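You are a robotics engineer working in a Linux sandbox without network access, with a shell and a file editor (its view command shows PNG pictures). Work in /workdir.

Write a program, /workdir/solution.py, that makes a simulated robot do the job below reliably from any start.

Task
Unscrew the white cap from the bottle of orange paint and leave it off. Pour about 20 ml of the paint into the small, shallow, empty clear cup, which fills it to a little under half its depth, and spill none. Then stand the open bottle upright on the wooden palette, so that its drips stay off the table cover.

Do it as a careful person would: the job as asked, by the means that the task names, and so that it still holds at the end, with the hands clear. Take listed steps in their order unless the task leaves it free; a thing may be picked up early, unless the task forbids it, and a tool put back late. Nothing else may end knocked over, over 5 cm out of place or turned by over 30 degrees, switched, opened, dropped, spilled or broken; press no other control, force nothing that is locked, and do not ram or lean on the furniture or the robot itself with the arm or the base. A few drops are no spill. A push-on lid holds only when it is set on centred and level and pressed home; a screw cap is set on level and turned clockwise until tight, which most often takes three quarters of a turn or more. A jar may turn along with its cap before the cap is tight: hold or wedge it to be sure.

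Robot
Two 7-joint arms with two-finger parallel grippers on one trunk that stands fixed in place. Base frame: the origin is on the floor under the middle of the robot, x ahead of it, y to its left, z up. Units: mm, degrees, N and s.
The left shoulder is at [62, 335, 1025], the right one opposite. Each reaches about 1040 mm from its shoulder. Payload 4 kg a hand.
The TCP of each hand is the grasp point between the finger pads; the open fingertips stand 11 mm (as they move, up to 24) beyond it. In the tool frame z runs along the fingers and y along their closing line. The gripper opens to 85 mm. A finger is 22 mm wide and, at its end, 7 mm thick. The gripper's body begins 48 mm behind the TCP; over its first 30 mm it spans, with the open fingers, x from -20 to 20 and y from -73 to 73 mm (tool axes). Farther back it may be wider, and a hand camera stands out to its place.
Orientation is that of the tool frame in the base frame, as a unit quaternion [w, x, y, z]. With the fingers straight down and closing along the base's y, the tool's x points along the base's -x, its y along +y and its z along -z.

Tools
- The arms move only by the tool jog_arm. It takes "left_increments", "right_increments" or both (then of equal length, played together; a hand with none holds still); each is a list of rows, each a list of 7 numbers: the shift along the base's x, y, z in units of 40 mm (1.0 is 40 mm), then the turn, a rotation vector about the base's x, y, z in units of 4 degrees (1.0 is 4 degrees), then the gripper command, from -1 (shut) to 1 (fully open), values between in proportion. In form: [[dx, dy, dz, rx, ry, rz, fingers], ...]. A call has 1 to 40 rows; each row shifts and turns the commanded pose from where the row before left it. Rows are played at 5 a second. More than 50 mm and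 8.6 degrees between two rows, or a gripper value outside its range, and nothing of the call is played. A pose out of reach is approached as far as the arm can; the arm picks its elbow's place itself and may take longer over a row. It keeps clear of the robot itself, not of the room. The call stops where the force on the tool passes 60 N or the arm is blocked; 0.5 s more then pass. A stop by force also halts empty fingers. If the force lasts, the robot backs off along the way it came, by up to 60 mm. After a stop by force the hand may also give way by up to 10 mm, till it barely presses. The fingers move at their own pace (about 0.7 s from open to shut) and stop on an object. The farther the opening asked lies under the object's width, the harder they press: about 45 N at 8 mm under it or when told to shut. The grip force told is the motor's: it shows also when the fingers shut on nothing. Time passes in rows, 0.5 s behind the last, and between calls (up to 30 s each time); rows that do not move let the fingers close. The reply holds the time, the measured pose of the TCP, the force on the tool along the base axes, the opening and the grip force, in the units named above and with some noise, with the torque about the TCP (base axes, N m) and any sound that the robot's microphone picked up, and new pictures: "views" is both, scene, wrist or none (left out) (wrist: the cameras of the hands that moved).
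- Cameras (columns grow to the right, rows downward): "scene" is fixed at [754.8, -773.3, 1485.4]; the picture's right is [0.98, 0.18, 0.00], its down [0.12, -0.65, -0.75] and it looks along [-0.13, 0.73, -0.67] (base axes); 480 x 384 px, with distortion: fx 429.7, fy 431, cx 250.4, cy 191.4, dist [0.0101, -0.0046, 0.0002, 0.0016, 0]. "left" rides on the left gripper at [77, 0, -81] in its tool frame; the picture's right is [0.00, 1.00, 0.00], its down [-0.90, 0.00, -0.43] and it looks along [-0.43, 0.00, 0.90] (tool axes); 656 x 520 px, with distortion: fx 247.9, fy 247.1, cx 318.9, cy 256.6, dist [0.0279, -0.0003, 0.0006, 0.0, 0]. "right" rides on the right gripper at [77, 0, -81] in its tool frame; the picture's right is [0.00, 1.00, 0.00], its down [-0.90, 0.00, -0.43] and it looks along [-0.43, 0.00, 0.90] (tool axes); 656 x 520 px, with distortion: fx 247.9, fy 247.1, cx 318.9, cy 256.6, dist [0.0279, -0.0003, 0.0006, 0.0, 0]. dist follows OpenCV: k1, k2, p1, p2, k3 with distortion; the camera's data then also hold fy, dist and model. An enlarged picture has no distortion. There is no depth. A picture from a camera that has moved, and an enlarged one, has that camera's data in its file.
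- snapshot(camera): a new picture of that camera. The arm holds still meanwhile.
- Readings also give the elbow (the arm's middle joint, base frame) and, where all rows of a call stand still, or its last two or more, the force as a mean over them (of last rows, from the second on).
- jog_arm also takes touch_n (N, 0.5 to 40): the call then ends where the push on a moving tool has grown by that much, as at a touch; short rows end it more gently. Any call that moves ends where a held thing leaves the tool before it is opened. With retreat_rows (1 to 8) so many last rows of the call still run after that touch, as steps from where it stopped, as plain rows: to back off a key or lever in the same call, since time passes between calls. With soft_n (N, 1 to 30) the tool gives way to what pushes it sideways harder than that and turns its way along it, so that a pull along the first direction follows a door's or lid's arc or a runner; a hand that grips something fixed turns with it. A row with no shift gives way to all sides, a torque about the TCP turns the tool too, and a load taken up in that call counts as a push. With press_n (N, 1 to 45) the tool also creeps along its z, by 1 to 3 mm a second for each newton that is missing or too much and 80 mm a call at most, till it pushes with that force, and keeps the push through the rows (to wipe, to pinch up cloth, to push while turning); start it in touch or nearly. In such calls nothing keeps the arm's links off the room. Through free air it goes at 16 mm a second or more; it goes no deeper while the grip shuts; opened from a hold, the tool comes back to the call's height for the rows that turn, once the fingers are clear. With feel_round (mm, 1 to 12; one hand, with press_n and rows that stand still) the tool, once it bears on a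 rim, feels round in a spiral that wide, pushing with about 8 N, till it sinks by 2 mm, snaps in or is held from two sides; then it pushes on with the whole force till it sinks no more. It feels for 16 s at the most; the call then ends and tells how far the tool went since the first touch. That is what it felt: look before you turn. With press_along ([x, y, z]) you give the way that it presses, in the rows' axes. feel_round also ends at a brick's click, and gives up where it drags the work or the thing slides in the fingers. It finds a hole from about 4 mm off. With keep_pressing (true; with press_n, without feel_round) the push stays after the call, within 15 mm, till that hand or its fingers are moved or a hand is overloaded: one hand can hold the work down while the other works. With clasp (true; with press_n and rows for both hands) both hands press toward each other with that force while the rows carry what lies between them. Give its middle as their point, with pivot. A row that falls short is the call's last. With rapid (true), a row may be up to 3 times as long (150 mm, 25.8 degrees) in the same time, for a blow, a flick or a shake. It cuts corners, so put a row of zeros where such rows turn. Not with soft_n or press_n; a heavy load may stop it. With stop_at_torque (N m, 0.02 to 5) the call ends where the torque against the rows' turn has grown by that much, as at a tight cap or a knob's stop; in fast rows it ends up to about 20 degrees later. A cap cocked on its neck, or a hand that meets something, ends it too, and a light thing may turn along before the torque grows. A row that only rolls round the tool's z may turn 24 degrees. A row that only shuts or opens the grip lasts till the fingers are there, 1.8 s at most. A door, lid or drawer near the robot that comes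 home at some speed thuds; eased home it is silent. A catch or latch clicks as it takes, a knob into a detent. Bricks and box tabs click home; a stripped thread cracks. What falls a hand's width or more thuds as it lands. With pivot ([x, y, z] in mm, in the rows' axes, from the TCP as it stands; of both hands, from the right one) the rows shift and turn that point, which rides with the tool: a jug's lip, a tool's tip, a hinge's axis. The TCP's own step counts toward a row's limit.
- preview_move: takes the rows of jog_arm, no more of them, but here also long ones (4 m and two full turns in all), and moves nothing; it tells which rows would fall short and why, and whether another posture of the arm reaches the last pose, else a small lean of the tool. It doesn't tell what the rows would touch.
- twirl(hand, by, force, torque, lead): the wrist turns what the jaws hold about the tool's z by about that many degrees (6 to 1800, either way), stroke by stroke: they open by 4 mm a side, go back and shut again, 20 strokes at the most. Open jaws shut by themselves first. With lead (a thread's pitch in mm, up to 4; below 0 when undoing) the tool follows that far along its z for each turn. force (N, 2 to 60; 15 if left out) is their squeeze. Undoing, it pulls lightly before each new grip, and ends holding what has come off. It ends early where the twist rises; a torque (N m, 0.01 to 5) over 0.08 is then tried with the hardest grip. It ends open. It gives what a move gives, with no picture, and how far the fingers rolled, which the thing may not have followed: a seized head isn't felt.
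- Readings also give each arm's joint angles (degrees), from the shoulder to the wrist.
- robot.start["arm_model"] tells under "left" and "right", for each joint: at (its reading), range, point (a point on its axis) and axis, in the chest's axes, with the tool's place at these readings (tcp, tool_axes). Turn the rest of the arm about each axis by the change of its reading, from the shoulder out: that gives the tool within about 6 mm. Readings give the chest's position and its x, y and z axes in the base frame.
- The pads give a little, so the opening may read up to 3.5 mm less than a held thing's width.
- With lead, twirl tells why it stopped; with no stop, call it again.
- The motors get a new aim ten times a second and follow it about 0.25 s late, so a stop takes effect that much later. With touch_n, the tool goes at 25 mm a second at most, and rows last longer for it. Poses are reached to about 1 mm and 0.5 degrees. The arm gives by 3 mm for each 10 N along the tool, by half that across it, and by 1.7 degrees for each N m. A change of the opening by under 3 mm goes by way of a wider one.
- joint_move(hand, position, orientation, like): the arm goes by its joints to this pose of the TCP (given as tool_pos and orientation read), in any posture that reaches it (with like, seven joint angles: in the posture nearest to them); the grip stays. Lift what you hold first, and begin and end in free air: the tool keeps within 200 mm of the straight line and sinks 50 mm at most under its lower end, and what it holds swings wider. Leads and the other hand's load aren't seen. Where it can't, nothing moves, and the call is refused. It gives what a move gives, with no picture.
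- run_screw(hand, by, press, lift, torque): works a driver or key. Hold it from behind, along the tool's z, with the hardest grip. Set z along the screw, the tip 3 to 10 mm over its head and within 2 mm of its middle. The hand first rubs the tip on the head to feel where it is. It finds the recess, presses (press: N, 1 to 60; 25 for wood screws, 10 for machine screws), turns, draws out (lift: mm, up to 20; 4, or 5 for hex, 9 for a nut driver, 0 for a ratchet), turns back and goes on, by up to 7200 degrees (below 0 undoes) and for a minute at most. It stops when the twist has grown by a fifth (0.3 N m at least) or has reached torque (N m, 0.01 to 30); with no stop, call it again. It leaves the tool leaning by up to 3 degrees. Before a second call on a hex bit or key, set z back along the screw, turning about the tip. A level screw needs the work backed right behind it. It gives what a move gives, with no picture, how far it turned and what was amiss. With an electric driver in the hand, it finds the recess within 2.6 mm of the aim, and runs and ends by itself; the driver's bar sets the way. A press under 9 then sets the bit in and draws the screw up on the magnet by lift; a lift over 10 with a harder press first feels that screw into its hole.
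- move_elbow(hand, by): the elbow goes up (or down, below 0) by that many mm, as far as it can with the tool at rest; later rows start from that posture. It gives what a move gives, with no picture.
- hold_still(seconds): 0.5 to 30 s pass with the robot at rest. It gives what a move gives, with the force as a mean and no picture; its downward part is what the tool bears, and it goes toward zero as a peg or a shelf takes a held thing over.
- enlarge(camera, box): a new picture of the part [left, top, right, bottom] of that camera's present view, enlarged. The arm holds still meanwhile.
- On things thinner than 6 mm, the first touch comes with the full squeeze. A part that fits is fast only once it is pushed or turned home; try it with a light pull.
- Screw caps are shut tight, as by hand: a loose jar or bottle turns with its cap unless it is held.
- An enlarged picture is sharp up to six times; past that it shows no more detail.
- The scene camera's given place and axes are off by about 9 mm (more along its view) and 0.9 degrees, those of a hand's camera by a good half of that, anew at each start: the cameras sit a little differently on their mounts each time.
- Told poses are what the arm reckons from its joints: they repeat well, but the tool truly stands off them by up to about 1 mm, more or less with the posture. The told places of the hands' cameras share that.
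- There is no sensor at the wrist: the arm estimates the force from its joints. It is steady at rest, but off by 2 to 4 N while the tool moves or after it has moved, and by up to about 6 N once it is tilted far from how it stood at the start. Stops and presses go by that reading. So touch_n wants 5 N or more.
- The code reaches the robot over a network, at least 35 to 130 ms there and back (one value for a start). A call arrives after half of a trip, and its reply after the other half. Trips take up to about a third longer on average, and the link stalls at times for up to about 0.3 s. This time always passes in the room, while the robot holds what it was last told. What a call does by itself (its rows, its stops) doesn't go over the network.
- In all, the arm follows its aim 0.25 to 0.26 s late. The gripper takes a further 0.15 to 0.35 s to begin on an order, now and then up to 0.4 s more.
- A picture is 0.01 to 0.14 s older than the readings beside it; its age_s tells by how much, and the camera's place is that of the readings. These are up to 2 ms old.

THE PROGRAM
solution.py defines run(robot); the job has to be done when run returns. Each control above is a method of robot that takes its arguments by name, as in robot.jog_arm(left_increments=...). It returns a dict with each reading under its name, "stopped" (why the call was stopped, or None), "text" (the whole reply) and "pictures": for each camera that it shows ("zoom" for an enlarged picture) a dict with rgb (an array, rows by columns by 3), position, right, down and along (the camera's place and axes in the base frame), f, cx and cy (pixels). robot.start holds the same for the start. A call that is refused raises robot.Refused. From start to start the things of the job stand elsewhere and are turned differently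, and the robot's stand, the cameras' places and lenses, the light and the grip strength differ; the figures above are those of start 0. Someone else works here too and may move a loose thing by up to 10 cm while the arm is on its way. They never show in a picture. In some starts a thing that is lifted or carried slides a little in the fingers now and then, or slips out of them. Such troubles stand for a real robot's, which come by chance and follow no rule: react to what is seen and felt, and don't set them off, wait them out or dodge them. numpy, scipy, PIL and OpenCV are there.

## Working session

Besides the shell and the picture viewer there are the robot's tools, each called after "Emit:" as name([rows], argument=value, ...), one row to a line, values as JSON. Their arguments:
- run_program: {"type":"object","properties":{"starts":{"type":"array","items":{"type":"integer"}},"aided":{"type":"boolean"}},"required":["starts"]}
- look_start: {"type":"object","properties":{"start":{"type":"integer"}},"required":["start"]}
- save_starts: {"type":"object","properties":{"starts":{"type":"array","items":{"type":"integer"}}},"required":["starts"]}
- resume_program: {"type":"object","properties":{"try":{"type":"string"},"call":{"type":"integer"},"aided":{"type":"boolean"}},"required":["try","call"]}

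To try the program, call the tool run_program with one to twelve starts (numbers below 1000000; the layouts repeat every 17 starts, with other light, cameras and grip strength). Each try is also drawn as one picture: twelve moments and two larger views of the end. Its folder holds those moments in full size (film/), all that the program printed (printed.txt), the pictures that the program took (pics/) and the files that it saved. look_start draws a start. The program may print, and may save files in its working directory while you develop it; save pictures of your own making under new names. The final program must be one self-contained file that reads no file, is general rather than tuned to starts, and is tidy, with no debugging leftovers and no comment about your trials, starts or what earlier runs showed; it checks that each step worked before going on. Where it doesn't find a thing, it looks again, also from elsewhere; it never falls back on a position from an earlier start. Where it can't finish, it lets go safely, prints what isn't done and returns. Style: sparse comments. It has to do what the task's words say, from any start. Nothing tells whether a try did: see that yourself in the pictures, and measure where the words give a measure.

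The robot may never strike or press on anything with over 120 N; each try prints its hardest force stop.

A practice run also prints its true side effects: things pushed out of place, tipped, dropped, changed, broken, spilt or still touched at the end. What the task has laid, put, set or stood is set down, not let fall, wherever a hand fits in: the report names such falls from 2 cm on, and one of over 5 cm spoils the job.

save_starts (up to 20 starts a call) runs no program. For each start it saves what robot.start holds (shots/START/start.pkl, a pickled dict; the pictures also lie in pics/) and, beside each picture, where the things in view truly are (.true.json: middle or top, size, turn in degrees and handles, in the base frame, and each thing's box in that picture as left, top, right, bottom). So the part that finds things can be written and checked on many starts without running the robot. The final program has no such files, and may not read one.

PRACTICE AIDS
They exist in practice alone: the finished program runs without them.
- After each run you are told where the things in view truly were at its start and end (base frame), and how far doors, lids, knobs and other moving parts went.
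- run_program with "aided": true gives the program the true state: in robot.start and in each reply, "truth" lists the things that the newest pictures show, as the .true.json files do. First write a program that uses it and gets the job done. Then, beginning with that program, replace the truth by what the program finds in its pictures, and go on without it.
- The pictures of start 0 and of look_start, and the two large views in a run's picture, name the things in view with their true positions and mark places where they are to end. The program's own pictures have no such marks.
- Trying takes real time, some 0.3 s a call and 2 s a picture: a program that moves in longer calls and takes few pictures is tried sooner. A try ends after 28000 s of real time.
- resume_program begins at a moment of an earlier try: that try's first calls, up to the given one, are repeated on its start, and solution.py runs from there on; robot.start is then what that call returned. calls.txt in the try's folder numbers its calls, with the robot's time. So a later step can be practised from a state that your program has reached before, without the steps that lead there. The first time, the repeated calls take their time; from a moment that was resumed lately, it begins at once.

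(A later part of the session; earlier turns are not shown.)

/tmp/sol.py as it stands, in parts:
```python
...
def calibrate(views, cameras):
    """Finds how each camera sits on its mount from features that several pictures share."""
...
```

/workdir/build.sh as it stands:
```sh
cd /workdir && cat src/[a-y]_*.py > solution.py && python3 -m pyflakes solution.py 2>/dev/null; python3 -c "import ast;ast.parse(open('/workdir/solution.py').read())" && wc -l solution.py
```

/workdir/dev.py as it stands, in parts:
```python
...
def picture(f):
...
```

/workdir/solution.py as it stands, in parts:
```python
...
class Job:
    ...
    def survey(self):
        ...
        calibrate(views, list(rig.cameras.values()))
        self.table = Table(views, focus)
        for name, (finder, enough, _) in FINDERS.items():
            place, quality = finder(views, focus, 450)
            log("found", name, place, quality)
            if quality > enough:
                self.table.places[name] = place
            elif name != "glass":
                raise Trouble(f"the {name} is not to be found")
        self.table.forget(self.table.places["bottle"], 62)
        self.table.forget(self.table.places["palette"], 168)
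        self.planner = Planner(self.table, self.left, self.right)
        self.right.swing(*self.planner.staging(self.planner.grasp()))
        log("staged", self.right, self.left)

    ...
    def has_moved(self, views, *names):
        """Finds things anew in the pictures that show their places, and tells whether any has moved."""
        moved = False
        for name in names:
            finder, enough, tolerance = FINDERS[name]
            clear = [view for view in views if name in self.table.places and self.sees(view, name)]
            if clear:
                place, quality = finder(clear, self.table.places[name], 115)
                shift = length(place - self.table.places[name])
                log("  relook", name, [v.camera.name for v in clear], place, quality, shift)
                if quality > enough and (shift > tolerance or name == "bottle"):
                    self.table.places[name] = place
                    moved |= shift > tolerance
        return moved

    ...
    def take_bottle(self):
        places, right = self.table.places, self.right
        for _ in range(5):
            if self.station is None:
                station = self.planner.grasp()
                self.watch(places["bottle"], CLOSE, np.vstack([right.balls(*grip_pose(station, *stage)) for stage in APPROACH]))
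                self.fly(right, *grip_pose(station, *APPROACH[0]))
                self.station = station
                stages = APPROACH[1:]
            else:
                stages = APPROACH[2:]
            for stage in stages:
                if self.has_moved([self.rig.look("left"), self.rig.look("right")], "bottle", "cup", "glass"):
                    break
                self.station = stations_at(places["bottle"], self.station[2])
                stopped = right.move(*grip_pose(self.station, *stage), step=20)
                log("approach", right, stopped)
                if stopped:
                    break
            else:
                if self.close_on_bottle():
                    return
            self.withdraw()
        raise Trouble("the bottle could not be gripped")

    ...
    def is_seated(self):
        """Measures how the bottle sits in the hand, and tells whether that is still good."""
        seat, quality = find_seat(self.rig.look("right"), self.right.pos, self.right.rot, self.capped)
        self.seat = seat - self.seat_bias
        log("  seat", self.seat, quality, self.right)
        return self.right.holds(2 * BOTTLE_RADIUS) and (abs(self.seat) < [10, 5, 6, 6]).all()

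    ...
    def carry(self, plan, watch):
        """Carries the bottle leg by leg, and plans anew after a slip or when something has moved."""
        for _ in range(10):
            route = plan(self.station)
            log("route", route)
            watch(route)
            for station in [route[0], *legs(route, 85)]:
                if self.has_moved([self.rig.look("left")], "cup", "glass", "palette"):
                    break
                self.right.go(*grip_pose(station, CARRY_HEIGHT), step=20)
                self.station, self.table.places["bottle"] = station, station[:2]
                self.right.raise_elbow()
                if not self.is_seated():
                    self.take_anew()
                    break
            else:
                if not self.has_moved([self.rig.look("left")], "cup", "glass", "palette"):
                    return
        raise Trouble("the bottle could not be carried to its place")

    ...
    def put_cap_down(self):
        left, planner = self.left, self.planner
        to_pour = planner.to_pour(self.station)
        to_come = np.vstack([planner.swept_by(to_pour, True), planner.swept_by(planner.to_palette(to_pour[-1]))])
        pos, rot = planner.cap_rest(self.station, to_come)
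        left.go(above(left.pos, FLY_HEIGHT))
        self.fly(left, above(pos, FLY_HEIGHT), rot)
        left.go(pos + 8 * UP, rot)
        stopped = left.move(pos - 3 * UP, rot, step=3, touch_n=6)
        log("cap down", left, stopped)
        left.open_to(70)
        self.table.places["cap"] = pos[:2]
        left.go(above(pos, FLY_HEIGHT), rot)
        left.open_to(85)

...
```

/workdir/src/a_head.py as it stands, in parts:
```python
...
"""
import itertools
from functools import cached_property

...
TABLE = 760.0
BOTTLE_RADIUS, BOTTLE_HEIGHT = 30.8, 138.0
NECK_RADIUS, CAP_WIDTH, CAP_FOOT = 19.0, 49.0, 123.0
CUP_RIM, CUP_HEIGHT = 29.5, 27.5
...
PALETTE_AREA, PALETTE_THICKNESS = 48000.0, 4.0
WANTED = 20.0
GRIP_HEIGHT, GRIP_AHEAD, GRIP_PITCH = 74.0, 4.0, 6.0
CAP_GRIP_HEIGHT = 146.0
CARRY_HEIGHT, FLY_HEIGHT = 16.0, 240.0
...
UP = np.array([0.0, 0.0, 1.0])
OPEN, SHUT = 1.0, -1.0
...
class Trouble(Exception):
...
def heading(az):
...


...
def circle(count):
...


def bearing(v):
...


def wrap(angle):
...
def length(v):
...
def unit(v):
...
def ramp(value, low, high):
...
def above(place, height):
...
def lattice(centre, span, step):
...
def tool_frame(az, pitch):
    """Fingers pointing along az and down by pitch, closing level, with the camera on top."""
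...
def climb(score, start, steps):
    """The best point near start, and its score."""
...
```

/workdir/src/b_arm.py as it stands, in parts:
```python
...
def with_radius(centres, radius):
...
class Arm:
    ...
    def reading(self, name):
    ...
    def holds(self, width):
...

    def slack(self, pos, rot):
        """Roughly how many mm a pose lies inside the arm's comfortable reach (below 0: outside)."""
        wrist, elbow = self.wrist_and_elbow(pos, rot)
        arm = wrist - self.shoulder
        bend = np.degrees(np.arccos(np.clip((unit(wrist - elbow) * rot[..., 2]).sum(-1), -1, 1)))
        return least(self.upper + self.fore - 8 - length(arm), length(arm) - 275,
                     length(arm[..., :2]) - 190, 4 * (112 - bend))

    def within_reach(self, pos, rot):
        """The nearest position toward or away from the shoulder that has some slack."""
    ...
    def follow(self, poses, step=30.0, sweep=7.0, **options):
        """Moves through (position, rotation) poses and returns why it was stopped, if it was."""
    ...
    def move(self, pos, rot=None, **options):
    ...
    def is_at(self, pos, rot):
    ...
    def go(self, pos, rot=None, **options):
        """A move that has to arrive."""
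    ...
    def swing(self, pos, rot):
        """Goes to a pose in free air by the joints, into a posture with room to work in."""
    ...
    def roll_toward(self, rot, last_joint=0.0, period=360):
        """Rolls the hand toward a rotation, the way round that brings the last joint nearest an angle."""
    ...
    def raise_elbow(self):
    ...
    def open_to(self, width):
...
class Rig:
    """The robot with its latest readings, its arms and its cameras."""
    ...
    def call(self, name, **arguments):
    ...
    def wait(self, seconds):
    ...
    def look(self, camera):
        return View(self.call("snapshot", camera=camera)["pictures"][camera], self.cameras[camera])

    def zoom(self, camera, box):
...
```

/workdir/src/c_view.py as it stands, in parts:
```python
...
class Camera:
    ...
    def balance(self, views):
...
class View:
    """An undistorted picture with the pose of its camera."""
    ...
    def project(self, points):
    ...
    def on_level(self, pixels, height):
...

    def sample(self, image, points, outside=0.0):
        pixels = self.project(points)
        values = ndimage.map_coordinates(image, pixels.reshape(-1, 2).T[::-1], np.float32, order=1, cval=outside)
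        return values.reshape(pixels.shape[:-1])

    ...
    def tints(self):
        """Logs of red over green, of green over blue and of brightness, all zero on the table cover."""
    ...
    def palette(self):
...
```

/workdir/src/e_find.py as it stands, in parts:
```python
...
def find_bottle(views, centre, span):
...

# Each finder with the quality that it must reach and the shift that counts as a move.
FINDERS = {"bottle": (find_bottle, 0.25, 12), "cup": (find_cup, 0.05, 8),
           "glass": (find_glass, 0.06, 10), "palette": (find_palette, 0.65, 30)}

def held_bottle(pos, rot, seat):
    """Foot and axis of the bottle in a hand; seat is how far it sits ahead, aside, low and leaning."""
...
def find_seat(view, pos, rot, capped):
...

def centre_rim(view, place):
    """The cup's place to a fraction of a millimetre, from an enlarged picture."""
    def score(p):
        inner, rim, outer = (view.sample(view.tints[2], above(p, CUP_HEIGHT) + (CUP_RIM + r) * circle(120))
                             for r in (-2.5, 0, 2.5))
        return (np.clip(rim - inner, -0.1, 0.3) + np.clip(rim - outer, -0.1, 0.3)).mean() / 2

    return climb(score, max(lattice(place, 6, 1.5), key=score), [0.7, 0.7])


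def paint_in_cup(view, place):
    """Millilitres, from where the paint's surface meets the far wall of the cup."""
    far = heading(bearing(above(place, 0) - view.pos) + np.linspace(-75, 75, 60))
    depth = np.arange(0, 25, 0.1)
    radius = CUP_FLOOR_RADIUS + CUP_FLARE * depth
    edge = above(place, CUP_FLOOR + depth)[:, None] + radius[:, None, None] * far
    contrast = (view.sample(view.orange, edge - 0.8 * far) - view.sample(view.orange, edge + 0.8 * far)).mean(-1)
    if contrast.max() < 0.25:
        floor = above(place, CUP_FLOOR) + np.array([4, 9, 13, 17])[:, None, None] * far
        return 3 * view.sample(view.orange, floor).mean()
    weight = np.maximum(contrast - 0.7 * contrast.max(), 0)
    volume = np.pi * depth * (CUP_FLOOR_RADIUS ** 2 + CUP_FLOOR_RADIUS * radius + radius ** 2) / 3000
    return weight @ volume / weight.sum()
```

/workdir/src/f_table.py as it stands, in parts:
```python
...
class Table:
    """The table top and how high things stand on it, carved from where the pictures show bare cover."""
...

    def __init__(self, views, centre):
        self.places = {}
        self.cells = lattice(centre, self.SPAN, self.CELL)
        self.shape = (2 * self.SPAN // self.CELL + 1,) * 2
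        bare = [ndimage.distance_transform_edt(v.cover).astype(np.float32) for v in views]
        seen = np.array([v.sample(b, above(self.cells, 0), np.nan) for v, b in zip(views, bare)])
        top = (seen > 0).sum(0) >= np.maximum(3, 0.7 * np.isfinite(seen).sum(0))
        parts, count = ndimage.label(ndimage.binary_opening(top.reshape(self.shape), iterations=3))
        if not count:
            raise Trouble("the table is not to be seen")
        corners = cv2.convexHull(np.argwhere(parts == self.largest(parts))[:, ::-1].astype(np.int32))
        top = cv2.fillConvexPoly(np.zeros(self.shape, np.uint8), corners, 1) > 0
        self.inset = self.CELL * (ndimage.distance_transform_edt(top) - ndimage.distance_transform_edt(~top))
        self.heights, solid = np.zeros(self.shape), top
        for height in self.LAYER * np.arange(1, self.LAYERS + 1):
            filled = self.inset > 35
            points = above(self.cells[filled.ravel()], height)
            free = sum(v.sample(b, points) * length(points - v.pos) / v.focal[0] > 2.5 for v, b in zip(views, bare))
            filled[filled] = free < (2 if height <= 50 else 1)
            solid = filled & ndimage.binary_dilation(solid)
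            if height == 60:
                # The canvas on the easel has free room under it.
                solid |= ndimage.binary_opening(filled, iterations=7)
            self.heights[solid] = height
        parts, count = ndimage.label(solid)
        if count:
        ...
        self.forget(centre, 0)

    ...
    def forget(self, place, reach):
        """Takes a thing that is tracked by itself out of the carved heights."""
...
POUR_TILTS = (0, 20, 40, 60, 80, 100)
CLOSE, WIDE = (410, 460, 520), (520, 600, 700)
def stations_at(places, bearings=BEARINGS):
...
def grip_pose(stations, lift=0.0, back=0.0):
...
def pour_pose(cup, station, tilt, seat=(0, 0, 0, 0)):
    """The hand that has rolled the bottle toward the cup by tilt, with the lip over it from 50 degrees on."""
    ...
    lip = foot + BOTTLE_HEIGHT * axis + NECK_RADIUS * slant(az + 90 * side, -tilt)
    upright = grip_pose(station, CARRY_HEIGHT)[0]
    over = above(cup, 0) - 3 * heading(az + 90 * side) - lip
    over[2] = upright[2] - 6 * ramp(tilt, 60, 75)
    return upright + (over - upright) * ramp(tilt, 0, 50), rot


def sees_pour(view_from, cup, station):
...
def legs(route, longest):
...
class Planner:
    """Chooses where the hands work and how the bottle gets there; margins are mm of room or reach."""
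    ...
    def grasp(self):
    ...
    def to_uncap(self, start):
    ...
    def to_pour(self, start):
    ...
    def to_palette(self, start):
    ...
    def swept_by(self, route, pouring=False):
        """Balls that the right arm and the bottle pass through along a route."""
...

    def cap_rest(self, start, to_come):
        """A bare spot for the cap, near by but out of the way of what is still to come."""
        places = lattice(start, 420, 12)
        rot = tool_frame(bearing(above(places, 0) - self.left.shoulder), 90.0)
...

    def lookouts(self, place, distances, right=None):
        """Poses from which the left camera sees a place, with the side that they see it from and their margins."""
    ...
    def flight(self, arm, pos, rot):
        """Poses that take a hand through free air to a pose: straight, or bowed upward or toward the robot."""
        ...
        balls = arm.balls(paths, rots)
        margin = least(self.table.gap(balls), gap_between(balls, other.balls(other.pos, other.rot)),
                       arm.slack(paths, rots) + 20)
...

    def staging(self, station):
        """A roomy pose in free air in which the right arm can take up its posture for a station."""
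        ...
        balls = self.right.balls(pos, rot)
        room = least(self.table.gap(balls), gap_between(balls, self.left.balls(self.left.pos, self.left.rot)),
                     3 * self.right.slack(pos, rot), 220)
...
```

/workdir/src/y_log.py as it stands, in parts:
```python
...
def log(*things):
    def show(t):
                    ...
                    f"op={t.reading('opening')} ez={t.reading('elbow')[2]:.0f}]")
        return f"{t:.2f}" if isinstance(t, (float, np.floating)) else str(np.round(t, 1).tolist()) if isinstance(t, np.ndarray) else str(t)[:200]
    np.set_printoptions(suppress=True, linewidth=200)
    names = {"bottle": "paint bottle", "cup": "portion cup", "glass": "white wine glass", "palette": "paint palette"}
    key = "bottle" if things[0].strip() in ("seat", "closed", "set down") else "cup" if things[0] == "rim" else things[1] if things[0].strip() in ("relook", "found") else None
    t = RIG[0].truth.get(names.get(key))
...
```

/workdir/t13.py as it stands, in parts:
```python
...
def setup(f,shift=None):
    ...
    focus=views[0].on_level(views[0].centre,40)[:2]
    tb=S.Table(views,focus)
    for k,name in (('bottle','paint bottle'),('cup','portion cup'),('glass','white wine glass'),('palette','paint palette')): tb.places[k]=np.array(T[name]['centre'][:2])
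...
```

View /workdir/m.png

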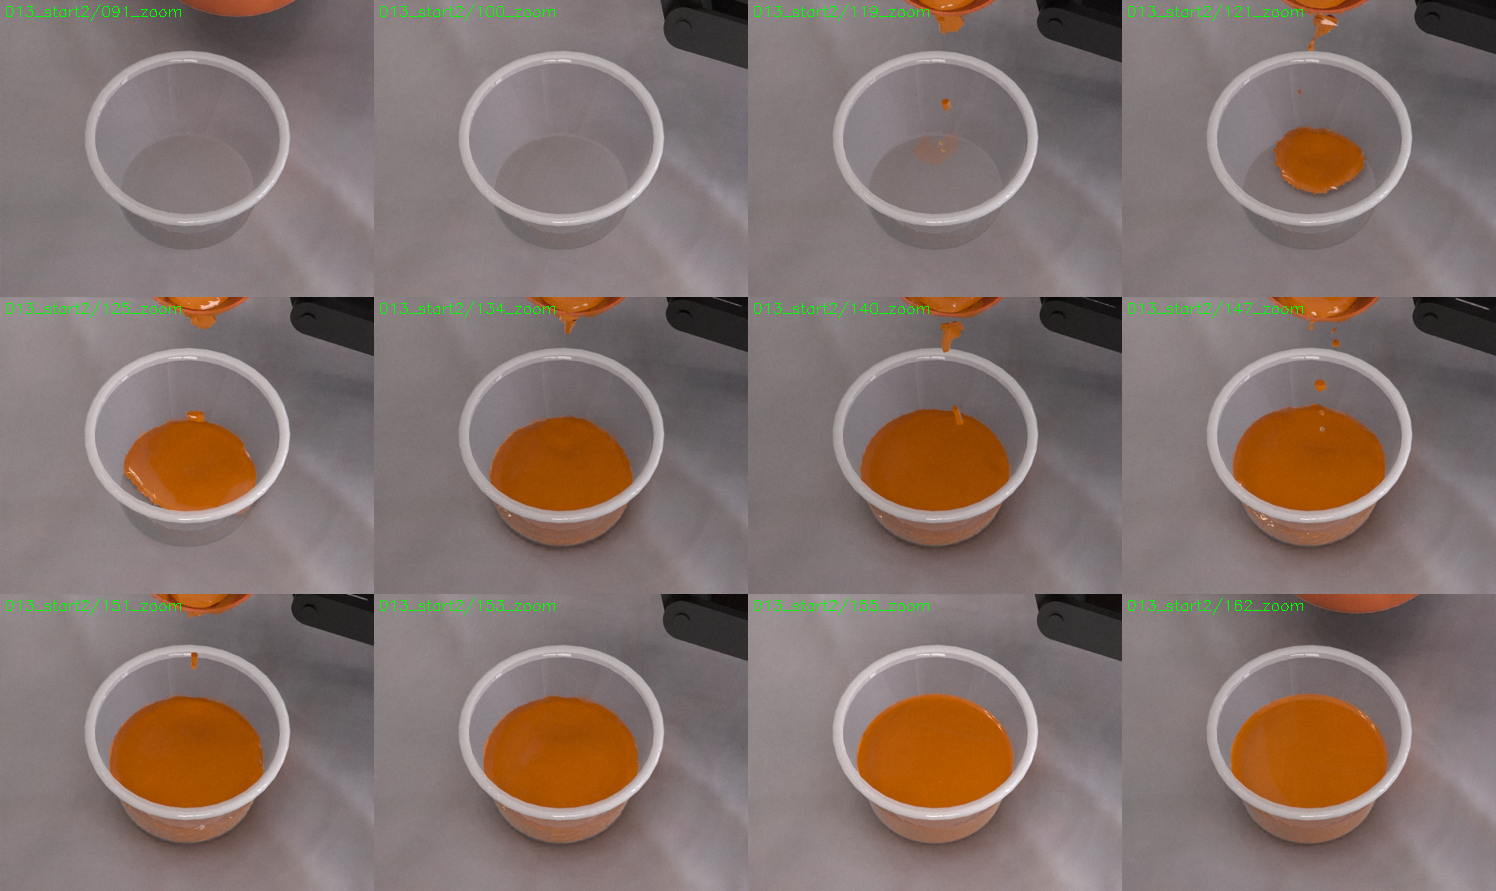

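```bash
cd /workdir && cat > src/g_job.py <<'EOF'


# ---------------------------------------------------------------- the job

SURVEY = ((520, 90, 1130, 40, 64), (450, 170, 1010, 0, 40), (500, 330, 1090, -30, 54))
APPROACH = ((150, 70), (0, 70), (0, 35), (0, 0))


class Job:
    def __init__(self, robot):
        self.rig = Rig(robot)
        self.left, self.right = self.rig.left, self.rig.right
        self.table = self.planner = self.station = None
        self.places = {}
        self.seat, self.seat_bias = np.zeros(4), np.zeros(4)
        self.capped, self.tilt, self.poured = True, 0.0, 0.0

    # ---- looking

    def survey(self):
        rig = self.rig
        views = [View(rig.robot.start["pictures"][name], camera) for name, camera in rig.cameras.items()]
        focus = views[0].on_level(views[0].centre, 40)
        middle = (self.left.pos[1] + self.right.pos[1]) / 2
        for arm, side in ((self.left, 1), (self.right, -1)):
            for x, y, z, az, pitch in SURVEY:
                rot = tool_frame(bearing(focus - arm.shoulder) + side * az, pitch)
                arm.roll_toward(rot)
                arm.move(arm.within_reach(np.array([x, middle + side * y, z], float), rot), rot)
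                views.append(rig.look(arm.side))
            log("survey", arm)
        self.left.swing(self.left.pos, self.left.rot)
        for camera in rig.cameras.values():
            camera.balance(views)
        calibrate(views, list(rig.cameras.values()))
        self.table = Table(views, focus, self.places)
        self.planner = Planner(self.table, self.left, self.right)
        for name, (finder, enough, _) in FINDERS.items():
            place, quality = finder(views, focus, 450)
            log("found", name, place, quality)
            if quality > enough:
                self.places[name] = place
            elif name != "glass":
                self.search(name, focus, 450)
        self.table.forget(self.places["bottle"], 62)
        self.table.forget(self.places["palette"], 168)
        self.right.swing(*self.planner.staging(self.planner.grasp()))
        log("staged", self.right, self.left)

    def search(self, name, centre, span):
        """Looks for a thing from other sides."""
        finder, enough, _ = FINDERS[name]
        views = []
        for offset in (0, 55, -55):
            aim = bearing(self.left.shoulder - above(centre, 0)) + offset
            self.watch(centre, WIDE, self.right.body(), lambda side: abs(wrap(side - aim)) < 25)
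            views.append(self.rig.look("left"))
            place, quality = finder(views, centre, span)
            log("search", name, place, quality)
            if quality > enough:
                self.places[name] = place
                return
        raise Trouble(f"the {name} is not to be found")

    def screens(self, view, bottle=True):
        """Balls that may hide the table from a camera."""
        balls = [arm.body() for arm in (self.left, self.right) if arm.side != view.camera.name]
        if bottle:
            balls.append(with_radius(above(self.places["bottle"], np.array([25, 55, 85, 120])), 36))
        return np.vstack(balls)

    def has_moved(self, views, *names):
        """Finds things anew in the pictures that show their places, and tells whether any has moved."""
        moved = False
        for name in set(names) & set(self.places):
            finder, enough, height = FINDERS[name]
            marks = above(self.places[name], height) + 22 * circle(8)
            clear = [v for v in views if v.shows(marks, self.screens(v, name != "bottle")).all()]
            if not clear:
                continue
            place, quality = finder(clear, self.places[name], 115)
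            shift = length(place - self.places[name])
            log("  relook", name, "".join(v.camera.name[0] for v in clear), place, quality, shift)
            # A palette that is partly hidden seems to have shifted.
            far = shift > 10 + (170 * (1 - quality) if name == "palette" else 0)
            if quality > enough and (far or name == "bottle"):
                self.places[name] = place
                moved |= far
                log("MOVED" if far else "", name)
        return moved

    def is_on_palette(self, place):
        ring = above(place, PALETTE_THICKNESS) + np.vstack([r * circle(36) for r in (42, 50, 58)])
        board = bare = 0.0
        for view in map(self.rig.look, self.rig.cameras):
            shown = ring[view.shows(ring, self.screens(view))]
            board, bare = board + view.sample(view.palette, shown).sum(), bare + view.sample(view.cover, shown).sum()
        log("on palette", board, bare)
        return board > 10 + 6 * bare

    def fly(self, arm, pos, rot):
        arm.roll_toward(rot)
        if not arm.follow(self.planner.flight(arm, pos, rot)) and not arm.is_at(pos, rot):
            log("SWING", arm, pos)
            arm.swing(pos, rot)
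        if not arm.is_at(pos, rot):
            arm.go(pos, rot)
        arm.raise_elbow()
        log("fly", arm)

    def watch(self, place, distances, swept, suits=np.isfinite):
        """Takes the left camera to where it sees a place from a side that suits, out of the right arm's way."""
        pos, rot, side, margin = self.planner.lookouts(place, distances, swept)
        merit = np.minimum(margin, 45) + margin / 4 - length(pos - self.left.pos) / 30
        best = np.argmax(merit + 100 * (suits(side) & (margin > 0)))
        log("watch", margin[best])
        if not self.left.is_at(pos[best], rot[best]):
            self.fly(self.left, pos[best], rot[best])

    # ---- the bottle in the right hand

    def floor(self):
        return PALETTE_THICKNESS * (length(self.station[:2] - self.places["palette"]) < 125)

    def take_bottle(self):
        right = self.right
        for attempt in range(6):
            stages = APPROACH[2:]
            if self.station is None:
                if attempt > 1:
                    self.search("bottle", self.places["bottle"], 200)
                station, stages = self.planner.grasp(), APPROACH[1:]
                self.watch(station, CLOSE, np.vstack([right.balls(*grip_pose(station, *s)) for s in APPROACH]))
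                self.fly(right, *grip_pose(station, *APPROACH[0]))
                self.station = station
            if self.approach(stages) and self.close_on_bottle():
                return
            self.withdraw()
        raise Trouble("the bottle could not be gripped")

    def approach(self, stages):
        for lift, back in stages:
            if self.has_moved([self.rig.look("left"), self.rig.look("right")], "bottle", "cup", "glass"):
                return False
            self.station = stations_at(self.places["bottle"], self.station[2])
            if self.right.move(*grip_pose(self.station, lift + self.floor(), back), step=20):
                return False
        return find_seat(self.rig.look("right"), self.right.pos, self.right.rot, self.capped)[1] > 0.2

    def close_on_bottle(self):
        self.right.open_to(0)
        seat, quality = find_seat(self.rig.look("right"), self.right.pos, self.right.rot, self.capped)
        log("closed", self.right, seat, quality)
        self.seat = seat * [1, 0, 0, 0]
        self.seat_bias = seat - self.seat
        return self.right.holds(2 * BOTTLE_RADIUS) and abs(seat[0]) < 8

    def release(self):
        """Opens the right hand and backs it off the bottle."""
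        self.right.open_to(85)
        forward = heading(self.station[2])
        ahead = (above(self.station, 0) - self.right.pos) @ forward
        self.right.go(self.right.pos - max(APPROACH[0][1] + GRIP_AHEAD - ahead, 0) * forward, step=20)

    def withdraw(self):
        self.release()
        self.right.go(above(self.right.pos, GRIP_HEIGHT + APPROACH[0][0]))
        self.station = None

    def is_seated(self):
        """Measures how the bottle sits in the hand, and tells whether that is still good."""
        seat, quality = find_seat(self.rig.look("right"), self.right.pos, self.right.rot, self.capped)
        self.seat = seat - self.seat_bias
        log("  seat", self.seat, quality, self.right)
        return self.right.holds(2 * BOTTLE_RADIUS) and quality > 0.2 and (abs(self.seat) < [11, 5, 5, 6]).all()

    def set_down(self):
        hang = self.seat[2] + BOTTLE_RADIUS * abs(np.sin(np.radians(self.seat[3])))
        pos, rot = grip_pose(self.station, self.floor() + hang)
        if self.right.pos[2] > pos[2] + 6:
            self.right.move(pos + 5 * UP, rot, step=8)
        self.right.move(pos - 2 * UP, rot, step=3, touch_n=7)
        self.places["bottle"] = held_bottle(self.right.pos, self.right.rot, self.seat)[0][:2]
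        log("set down", self.right)

    def take_anew(self):
        log("SLIP")
        self.set_down()
        self.release()
        self.take_bottle()

    def carry(self, plan, watch, *names):
        """Carries the bottle leg by leg, and plans anew after a slip or when one of the named things has moved."""
        for _ in range(12):
            route = plan(self.station)
            log("route", route)
            watch(route)
            if self.has_moved([self.rig.look("left")], *names):
                continue
            for station in [route[0], *legs(route, 85)]:
                self.right.go(*grip_pose(station, CARRY_HEIGHT), step=20)
                self.station, self.places["bottle"] = station, station[:2]
                self.right.raise_elbow()
                if not self.is_seated():
                    self.take_anew()
                    break
                if self.has_moved([self.rig.look("left")], *names):
                    break
            else:
                return
        raise Trouble("the bottle could not be carried to its place")

    # ---- the cap

    def uncap(self):
        left, planner = self.left, self.planner
        self.take_bottle()
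        if length(planner.to_uncap(self.station)[-1] - self.station) > 1:
            self.carry(planner.to_uncap, lambda route: self.watch(route[-1], CLOSE, planner.swept_by(route)),
                       "cup", "glass", "palette")
            self.set_down()
        top = above(self.places["bottle"], FLY_HEIGHT)
        self.fly(left, top, tool_frame(bearing(top - left.shoulder), 90.0))
        for _ in range(4):
            if self.unscrew():
                self.capped = False
                self.put_cap_down()
                return
            left.open_to(70)
            left.go(top)
            if not self.is_seated():
                self.take_anew()
        raise Trouble("the cap does not come off")

    def unscrew(self):
        left, place = self.left, held_bottle(self.right.pos, self.right.rot, self.seat)[0]
        left.roll_toward(tool_frame(self.station[2], 90.0), 100, 180)
        left.open_to(70)
        left.go(above(place, CAP_GRIP_HEIGHT + 25))
        left.go(above(place, CAP_GRIP_HEIGHT), step=10)
        log("at cap", left)
        reply = self.rig.call("twirl", hand="left", by=-720, force=45, lead=-3, torque=2)
        log("twirl", left, reply["text"][:300])
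        if not left.holds(CAP_WIDTH):
            return False
        left.grip = SHUT
        return not left.move(left.pos + 18 * UP, step=5, touch_n=10) and left.holds(CAP_WIDTH) and self.is_open()

    def is_open(self):
        view = self.rig.look("right")
        foot, axis = held_bottle(self.right.pos, self.right.rot, self.seat + self.seat_bias)
        neck = foot + np.outer([129, 132, 135], axis) - NECK_RADIUS * heading(self.station[2])
        log("open", view.sample(view.orange, neck).mean())
        return view.sample(view.orange, neck).mean() > 0.5

    def put_cap_down(self):
        left = self.left
        pos, rot = self.planner.cap_rest(self.station)
        left.go(above(left.pos, FLY_HEIGHT))
        self.fly(left, above(pos, FLY_HEIGHT), rot)
        left.go(pos + 8 * UP, rot)
        if not left.holds(CAP_WIDTH):
            print("The cap has slipped out of the hand.")
        left.move(pos - 3 * UP, rot, step=3, touch_n=6)
        log("cap down", left)
        self.places["cap"] = pos[:2]
        left.open_to(70)
        left.go(above(pos, FLY_HEIGHT), rot)
        left.open_to(85)

    # ---- pouring

    def pour(self):
        def watch(route):
            cup = self.places["cup"]
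            self.watch(cup, CLOSE, self.planner.swept_by(route, True), lambda side: sees_pour(side, cup, route[-1]))

        for _ in range(5):
            self.carry(self.planner.to_pour, watch, "cup", "glass")
            corners = self.rig.look("left").project(above(self.places["cup"], 25) + 58 * circle(16))
            box = np.r_[corners.min(0), corners.max(0)].round().astype(int).tolist()
            place, quality = centre_rim(self.rig.zoom("left", box), self.places["cup"])
            log("rim", place, quality)
            if quality > 0.1:
                self.places["cup"] = place
                seated = self.fill(box, 0.5 * quality)
                self.roll_to(0)
                if not seated:
                    self.take_anew()
                if self.poured > WANTED - 2:
                    break
            else:
                self.search("cup", self.places["cup"], 130)
        log("poured", self.poured)
        if abs(self.poured - WANTED) > 4:
            raise Trouble(f"the cup holds about {self.poured:.0f} ml")

    def roll_to(self, tilt, sweep=4.0):
        tilts = np.linspace(self.tilt, tilt, int(abs(tilt - self.tilt) // 8) + 2)[1:]
        poses = [pour_pose(self.places["cup"], self.station, t, self.seat) for t in tilts]
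        stopped = self.right.follow(poses, step=20, sweep=sweep)
        self.tilt = tilt
        if stopped or not self.right.is_at(*poses[-1]):
            log("ROLL", self.right, stopped, poses[-1][0])
            raise Trouble(f"the bottle could not be tipped: {stopped or 'out of reach'}")

    def fill(self, box, least_rim):
        """Tips the bottle bit by bit while watching the cup; tells whether it stayed seated in the hand."""
        for tilt in (25, 48):
            self.roll_to(tilt)
            if not self.is_seated():
                return False
        cup, limit, readings = self.places["cup"], POUR_TILTS[-1], []
        while self.tilt < limit:
            view = self.rig.zoom("left", box)
            if rim_quality(view, cup) < least_rim:
                log("RIM LOST", rim_quality(view, cup))
                break
            readings.append((self.rig.last["time"], paint_in_cup(view, cup)))
            (then, before), (now, volume) = readings[-3:][0], readings[-1]
            rate = (volume - before) / max(now - then, 1)
            log("pour", now, self.tilt, volume, rate, rim_quality(view, cup), self.right.reading("opening"))
            if volume + 0.6 + 0.7 * rate > WANTED:
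                break
            running = volume > self.poured + 1
            if running:
                limit = min(limit, self.tilt + 8)
            elif not self.is_seated():
                return False
            self.roll_to(self.tilt + (0 if rate > 1 else 0.4 if running else 1 if self.tilt > 70 else 4))
        self.roll_to(self.tilt - 16, 8)
        self.rig.wait(4)
        self.poured = paint_in_cup(self.rig.zoom("left", box), cup)
        return self.is_seated()

    # ---- the palette

    def stand_on_palette(self):
        def watch(route):
            self.watch(self.places["palette"], WIDE, self.planner.swept_by(route))

        for _ in range(3):
            self.carry(self.planner.to_palette, watch, "palette", "glass")
            on_palette = self.is_on_palette(self.station)
            self.set_down()
            self.withdraw()
            place, quality = find_bottle([self.rig.look("left"), self.rig.look("right")], self.places["bottle"], 60)
            log("standing", place, quality)
            if quality < FINDERS["bottle"][1]:
                raise Trouble("the bottle does not stand upright")
            if self.is_on_palette(place):
                return
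            self.search("palette", self.places["palette"], 150)
            self.take_bottle()
        raise Trouble("the bottle does not stand on the palette")

    def let_go(self):
        """Stands the bottle up, puts the cap down and clears both hands, as far as that can be done."""
        def right_the_bottle():
            if self.tilt:
                self.roll_to(0)

        def clear_left():
            if not self.capped and self.left.holds(CAP_WIDTH):
                self.put_cap_down()
            self.left.open_to(85)
            self.left.go(above(self.left.pos, max(FLY_HEIGHT, self.left.pos[2] - TABLE)))

        def save_the_cover():
            if not self.capped and self.right.holds(2 * BOTTLE_RADIUS):
                self.stand_on_palette()

        def clear_right():
            if self.station is not None:
                if self.right.grip == SHUT:
                    self.set_down()
                self.withdraw()

        for step in (right_the_bottle, clear_left, save_the_cover, clear_right):
            with contextlib.suppress(Trouble, self.rig.robot.Refused):
                step()


def run(robot):
    job = Job(robot)
    steps = [("finding the things", job.survey), ("taking the cap off", job.uncap),
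             ("pouring 20 ml", job.pour), ("standing the bottle on the palette", job.stand_on_palette)]
    for done, (_, step) in enumerate(steps):
        try:
            step()
        except (Trouble, robot.Refused) as trouble:
            job.let_go()
            print(f"Not done: {', '.join(name for name, _ in steps[done:])}. Reason: {trouble}")
            return
    print(f"Done: the cap is off, the cup holds about {job.poured:.1f} ml and the bottle stands on the palette.")
EOF
cat > sub.py <<'EOF'
def sub(p,a,b):
    p='/workdir/src/'+p; s=open(p).read(); assert a in s,(p,a); open(p,'w').write(s.replace(a,b))
EOF
python3 - <<'EOF'
from sub import sub
sub('a_head.py','import itertools\n','import contextlib\nimport itertools\n')
sub('b_arm.py','''    def slack(self''','''    def body(self):
        return self.balls(self.pos, self.rot, self.reading("opening"))

    def slack(self''')
sub('f_table.py','other.balls(other.pos, other.rot)','other.body()')
sub('f_table.py','self.left.balls(self.left.pos, self.left.rot)','self.left.body()')
sub('f_table.py','''views, centre):
        self.places = {}''','''views, centre, places):
        self.places = places''')
sub('f_table.py','''    def cap_rest(self, start, to_come):
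        """A bare spot for the cap, near by but out of the way of what is still to come."""
''','''    def cap_rest(self, start):
        """A bare spot for the cap, near by but out of the way of what is still to come."""
        to_come = self.swept_by([start])
        with contextlib.suppress(Trouble):
            route = self.to_pour(start)
            to_come = np.vstack([self.swept_by(route, True), self.swept_by(self.to_palette(route[-1]))])
''')
sub('f_table.py','''    upright = grip_pose(station, CARRY_HEIGHT)[0]
    over = above(cup, 0) - 3 * heading(az + 90 * side) - lip
    over[2] = upright[2] - 6 * ramp(tilt, 60, 75)''','''    upright = grip_pose(station, CARRY_HEIGHT + seat[2] * np.cos(np.radians(tilt)))[0]
    over = above(cup, 0) + 2 * heading(az + 90 * side) - lip
    over[2] = upright[2] - 6 * ramp(tilt, 60, 75)''')
sub('c_view.py','''    def sample(self''','''    def shows(self, points, screens):
        """Which points are in the picture and not behind any of the balls."""
        pixels, rays, offsets = self.project(points), points - self.pos, screens[:, :3] - self.pos
        along = np.clip(unit(rays) @ offsets.T, 0, length(rays)[:, None])
        hidden = length(along[..., None] * unit(rays)[:, None] - offsets) < screens[:, 3]
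        return ((pixels > 15) & (pixels < np.array(self.rgb.shape[1::-1]) - 15)).all(1) & ~hidden.any(1)

    def sample(self''')
sub('e_find.py','''# Each finder with the quality that it must reach and the shift that counts as a move.
FINDERS = {"bottle": (find_bottle, 0.25, 12), "cup": (find_cup, 0.05, 8),
           "glass": (find_glass, 0.06, 10), "palette": (find_palette, 0.65, 30)}''','''# Each finder with the quality that it must reach and the height at which it must see the thing.
FINDERS = {"bottle": (find_bottle, 0.25, 90), "cup": (find_cup, 0.05, CUP_HEIGHT),
           "glass": (find_glass, 0.06, 150), "palette": (find_palette, 0.65, PALETTE_THICKNESS)}''')
s=open('src/e_find.py').read()
a=s.index('def centre_rim'); b=s.index('def paint_in_cup')
s=s[:a]+'''def rim_quality(view, place):
    inner, rim, outer = (view.sample(view.tints[2], above(place, CUP_HEIGHT) + (CUP_RIM + r) * circle(120))
                         for r in (-2.5, 0, 2.5))
    return (np.clip(rim - inner, -0.1, 0.3) + np.clip(rim - outer, -0.1, 0.3)).mean() / 2


def centre_rim(view, place):
    """The cup's place to a fraction of a millimetre, from an enlarged picture."""
    score = partial(rim_quality, view)
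    return climb(score, max(lattice(place, 12, 1.5), key=score), [0.7, 0.7])


'''+s[b:]
open('src/e_find.py','w').write(s)
sub('a_head.py','import cached_property','import cached_property, partial')
sub('g_job.py','''                log("MOVED" if far else "", name)
''','''                far and log("MOVED", name)
''')
sub('g_job.py','''            on_palette = self.is_on_palette(self.station)
''','''            log("before", self.is_on_palette(self.station))
''')
sub('y_log.py','str(t)[:200]','str(t)[:300]')
EOF
sed -i 's/S.Table(views,focus)/S.Table(views,focus,{})/' t13.py; sh build.sh
```

```text
1296 solution.py
```

Emit:
run_program(starts=[16,0,7,10,5,9], aided=true)

```text
start 16: the program ran to its end; ended at 215 s after 183 calls; force stops 0; side effects: none; picture: runs/014_start16/film.png
truly, at the start (base frame, mm): paint bottle middle [691.0, -71.0, 829.0], turned -158.0 degrees; portion cup middle [610.0, 69.0, 775.0], turned 84.0 degrees; paint palette middle [806.0, -255.0, 762.0], turned 135.0 degrees; round brush middle [501.0, 326.0, 828.0], turned -45.0 degrees; white wine glass middle [627.0, 213.0, 835.0], turned 135.0 degrees; small rinse cup middle [524.0, 303.0, 790.0], turned 135.0 degrees; bottle cap middle [691.0, -71.0, 892.0], turned -158.0 degrees; cup lid middle [717.0, 238.0, 789.0], turned 58.0 degrees; cup of black paint middle [717.0, 238.0, 774.0], turned 58.0 degrees; cup lid middle [758.0, 184.0, 784.0], turned 22.0 degrees
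truly, at the end (base frame, mm): paint bottle middle [804.0, -258.0, 833.0], turned 168.0 degrees; portion cup middle [610.0, 69.0, 775.0], turned 84.0 degrees; paint palette middle [806.0, -255.0, 762.0], turned 135.0 degrees; white wine glass middle [627.0, 213.0, 835.0], turned 135.0 degrees; bottle cap middle [458.0, 135.0, 769.0], turned 126.0 degrees; cup lid middle [969.0, -171.0, 791.0], turned 20.0 degrees; round brush middle [501.0, 326.0, 828.0], turned -45.0 degrees; cup lid middle [717.0, 238.0, 789.0], turned 58.0 degrees; cup lid middle [758.0, 184.0, 784.0], turned 22.0 degrees; small rinse cup middle [524.0, 303.0, 790.0], turned 135.0 degrees; cup of mauve paint middle [969.0, -171.0, 775.0], turned 20.0 degrees; cup of black paint middle [717.0, 238.0, 774.0], turned 58.0 degrees; small cup of black paint middle [758.0, 184.0, 771.0], turned 22.0 degrees; table easel middle [956.0, 195.0, 960.0], turned -44.0 degrees; sunset painting middle [972.0, 180.0, 1030.0], turned -44.0 degrees; cup lid middle [891.0, 113.0, 761.0], turned 136.0 degrees
truly, parts that move: easel arm turns from 26 (shut) to 100 (open) degrees: 63 at the start, 63 to 63 on the way, 63 at the end; easel arm turns from 26 (shut) to 100 (open) degrees: 63 at the start, 63 to 63 on the way, 63 at the end; easel arm turns from 26 (shut) to 100 (open) degrees: 63 at the start, 63 to 63 on the way, 63 at the end
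Done: the cap is off, the cup holds about 20.7 ml and the bottle stands on the palette.

start 0: the program ran to its end; ended at 210 s after 189 calls; force stops 0; side effects: none; picture: runs/014_start0/film.png
truly, at the start (base frame, mm): paint bottle middle [880.0, -79.0, 829.0], turned -34.0 degrees; portion cup middle [791.0, -3.0, 775.0], turned -156.0 degrees; paint palette middle [754.0, -315.0, 762.0], turned -47.0 degrees; white wine glass middle [592.0, 178.0, 835.0], turned 135.0 degrees; round brush middle [466.0, 291.0, 828.0], turned -45.0 degrees; small rinse cup middle [489.0, 268.0, 790.0], turned 135.0 degrees; cup lid middle [682.0, 203.0, 789.0], turned 58.0 degrees; cup of black paint middle [682.0, 203.0, 774.0], turned 58.0 degrees; cup lid middle [723.0, 149.0, 784.0], turned 22.0 degrees; small cup of black paint middle [723.0, 149.0, 771.0], turned 22.0 degrees
truly, at the end (base frame, mm): paint bottle middle [753.0, -312.0, 833.0], turned -65.0 degrees; portion cup middle [791.0, -3.0, 775.0], turned -156.0 degrees; paint palette middle [754.0, -315.0, 762.0], turned -47.0 degrees; white wine glass middle [592.0, 178.0, 835.0], turned 135.0 degrees; round brush middle [466.0, 291.0, 828.0], turned -45.0 degrees; cup lid middle [682.0, 203.0, 789.0], turned 58.0 degrees; small rinse cup middle [489.0, 268.0, 790.0], turned 135.0 degrees; bottle cap middle [401.0, 163.0, 769.0], turned 108.0 degrees; cup lid middle [723.0, 149.0, 784.0], turned 22.0 degrees; cup lid middle [934.0, -207.0, 791.0], turned 20.0 degrees; cup of black paint middle [682.0, 203.0, 774.0], turned 58.0 degrees; small cup of black paint middle [723.0, 149.0, 771.0], turned 22.0 degrees; cup of mauve paint middle [934.0, -207.0, 775.0], turned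 20.0 degrees; table easel middle [920.0, 159.0, 960.0], turned -44.0 degrees; sunset painting middle [937.0, 145.0, 1030.0], turned -44.0 degrees; cup lid middle [634.0, 412.0, 791.0], turned -81.0 degrees
truly, parts that move: easel arm turns from 26 (shut) to 100 (open) degrees: 63 at the start, 63 to 63 on the way, 63 at the end; easel arm turns from 26 (shut) to 100 (open) degrees: 63 at the start, 63 to 63 on the way, 63 at the end; easel arm turns from 26 (shut) to 100 (open) degrees: 63 at the start, 63 to 63 on the way, 63 at the end
Done: the cap is off, the cup holds about 21.5 ml and the bottle stands on the palette.

start 7: the program ran to its end; ended at 220 s after 196 calls; force stops 0; side effects: none; picture: runs/014_start7/film.png
truly, at the start (base frame, mm): paint bottle middle [480.0, -342.0, 829.0], turned 108.0 degrees; portion cup middle [666.0, -540.0, 775.0], turned -30.0 degrees; paint palette middle [440.0, -750.0, 762.0], turned 90.0 degrees; round brush middle [635.0, -124.0, 828.0], turned -90.0 degrees; bottle cap middle [480.0, -342.0, 892.0], turned 108.0 degrees; small rinse cup middle [635.0, -156.0, 790.0], turned 90.0 degrees; white wine glass middle [644.0, -293.0, 835.0], turned 90.0 degrees
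truly, at the end (base frame, mm): paint bottle middle [436.0, -754.0, 833.0], turned 78.0 degrees; portion cup middle [666.0, -540.0, 775.0], turned -30.0 degrees; paint palette middle [440.0, -750.0, 762.0], turned 90.0 degrees; white wine glass middle [644.0, -293.0, 835.0], turned 90.0 degrees; cup lid middle [614.0, -807.0, 791.0], turned -25.0 degrees; round brush middle [635.0, -124.0, 828.0], turned -90.0 degrees; cup of mauve paint middle [614.0, -807.0, 775.0], turned -25.0 degrees; cup lid middle [726.0, -339.0, 789.0], turned 13.0 degrees; small rinse cup middle [635.0, -156.0, 790.0], turned 90.0 degrees; cup lid middle [716.0, -406.0, 784.0], turned -23.0 degrees; cup of black paint middle [726.0, -339.0, 774.0], turned 13.0 degrees; bottle cap middle [537.0, -118.0, 769.0], turned 14.0 degrees; small cup of black paint middle [716.0, -406.0, 771.0], turned -23.0 degrees; table easel middle [863.0, -538.0, 960.0], turned -89.0 degrees; sunset painting middle [865.0, -560.0, 1030.0], turned -89.0 degrees; cup lid middle [760.0, -550.0, 761.0], turned 91.0 degrees
truly, parts that move: easel arm turns from 26 (shut) to 100 (open) degrees: 63 at the start, 63 to 63 on the way, 63 at the end
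Done: the cap is off, the cup holds about 21.8 ml and the bottle stands on the palette.

start 10: the program ran to its end; ended at 278 s after 274 calls; force stops 0; side effects: none; picture: runs/014_start10/film.png
truly, at the start (base frame, mm): paint bottle middle [554.0, -512.0, 829.0], turned -172.0 degrees; portion cup middle [510.0, -234.0, 775.0], turned 68.0 degrees; paint palette middle [366.0, -702.0, 762.0], turned 90.0 degrees; bottle cap middle [554.0, -512.0, 892.0], turned -172.0 degrees; round brush middle [585.0, -74.0, 828.0], turned -90.0 degrees; small rinse cup middle [585.0, -106.0, 790.0], turned 90.0 degrees; white wine glass middle [594.0, -242.0, 835.0], turned 90.0 degrees; sunset painting middle [815.0, -510.0, 1030.0], turned -89.0 degrees
truly, at the end (base frame, mm): paint bottle middle [365.0, -705.0, 833.0], turned -178.0 degrees; portion cup middle [510.0, -234.0, 775.0], turned 68.0 degrees; paint palette middle [366.0, -702.0, 762.0], turned 90.0 degrees; cup lid middle [565.0, -756.0, 791.0], turned -25.0 degrees; cup of mauve paint middle [565.0, -756.0, 775.0], turned -25.0 degrees
truly, parts that move: easel arm turns from 26 (shut) to 100 (open) degrees: 63 at the start, 63 to 63 on the way, 63 at the end
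Not done: standing the bottle on the palette. Reason: the left hand did not get where it should: out of reach

start 5: the program ran to its end; ended at 199 s after 192 calls; force stops 0; side effects: none; picture: runs/014_start5/film.png
truly, at the start (base frame, mm): 
truly, at the end (base frame, mm): paint bottle middle [835.0, -291.0, 833.0], turned 24.0 degrees; portion cup middle [747.0, -115.0, 775.0], turned 44.0 degrees; paint palette middle [841.0, -290.0, 762.0], turned 135.0 degrees; white wine glass middle [662.0, 178.0, 835.0], turned 135.0 degrees; cup lid middle [1005.0, -207.0, 791.0], turned 20.0 degrees; round brush middle [537.0, 291.0, 828.0], turned -45.0 degrees; cup of mauve paint middle [1005.0, -207.0, 775.0], turned 20.0 degrees; cup lid middle [753.0, 203.0, 789.0], turned 58.0 degrees; bottle cap middle [480.0, 164.0, 769.0], turned -164.0 degrees; small rinse cup middle [559.0, 268.0, 790.0], turned 135.0 degrees; cup of black paint middle [753.0, 203.0, 774.0], turned 58.0 degrees; small cup of black paint middle [793.0, 149.0, 771.0], turned 22.0 degrees; table easel middle [991.0, 159.0, 960.0], turned -44.0 degrees; sunset painting middle [1007.0, 145.0, 1030.0], turned -44.0 degrees; cup lid middle [976.0, 15.0, 761.0], turned 177.0 degrees; cup lid middle [1033.0, -33.0, 761.0], turned -119.0 degrees
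truly, parts that move: easel arm turns from 26 (shut) to 100 (open) degrees: 63 at the start, 63 to 63 on the way, 63 at the end
Done: the cap is off, the cup holds about 21.8 ml and the bottle stands on the palette.

start 9: the program ran to its end; ended at 212 s after 188 calls; force stops 0; side effects: none; picture: runs/014_start9/film.png
truly, at the start (base frame, mm): paint bottle middle [933.0, -105.0, 829.0], turned -75.0 degrees; portion cup middle [647.0, -1.0, 775.0], turned 45.0 degrees; paint palette middle [841.0, -290.0, 762.0], turned 135.0 degrees; white wine glass middle [662.0, 178.0, 835.0], turned 135.0 degrees; round brush middle [537.0, 291.0, 828.0], turned -45.0 degrees; small rinse cup middle [559.0, 268.0, 790.0], turned 135.0 degrees; cup lid middle [753.0, 203.0, 789.0], turned 58.0 degrees; cup of black paint middle [753.0, 203.0, 774.0], turned 58.0 degrees; cup lid middle [793.0, 149.0, 784.0], turned 22.0 degrees; small cup of black paint middle [793.0, 149.0, 771.0], turned 22.0 degrees
truly, at the end (base frame, mm): paint bottle middle [843.0, -293.0, 833.0], turned -114.0 degrees; portion cup middle [647.0, -1.0, 775.0], turned 45.0 degrees; paint palette middle [841.0, -290.0, 762.0], turned 135.0 degrees; white wine glass middle [662.0, 178.0, 835.0], turned 135.0 degrees; cup lid middle [1005.0, -207.0, 791.0], turned 20.0 degrees; round brush middle [537.0, 291.0, 828.0], turned -45.0 degrees; cup lid middle [753.0, 203.0, 789.0], turned 58.0 degrees; cup of mauve paint middle [1005.0, -207.0, 775.0], turned 20.0 degrees; cup lid middle [793.0, 149.0, 784.0], turned 22.0 degrees; small rinse cup middle [559.0, 268.0, 790.0], turned 135.0 degrees; cup of black paint middle [753.0, 203.0, 774.0], turned 58.0 degrees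; small cup of black paint middle [793.0, 149.0, 771.0], turned 22.0 degrees; easel arm middle [920.0, 260.0, 1079.0], turned to 63.0 degrees (shut 26.0, open 100.0); table easel middle [991.0, 159.0, 960.0], turned -44.0 degrees; sunset painting middle [1007.0, 145.0, 1030.0], turned -44.0 degrees; cup lid middle [926.0, 78.0, 761.0], turned 136.0 degrees
truly, parts that move: easel arm turns from 26 (shut) to 100 (open) degrees: 63 at the start, 63 to 63 on the way, 63 at the end
Done: the cap is off, the cup holds about 20.2 ml and the bottle stands on the palette.
```

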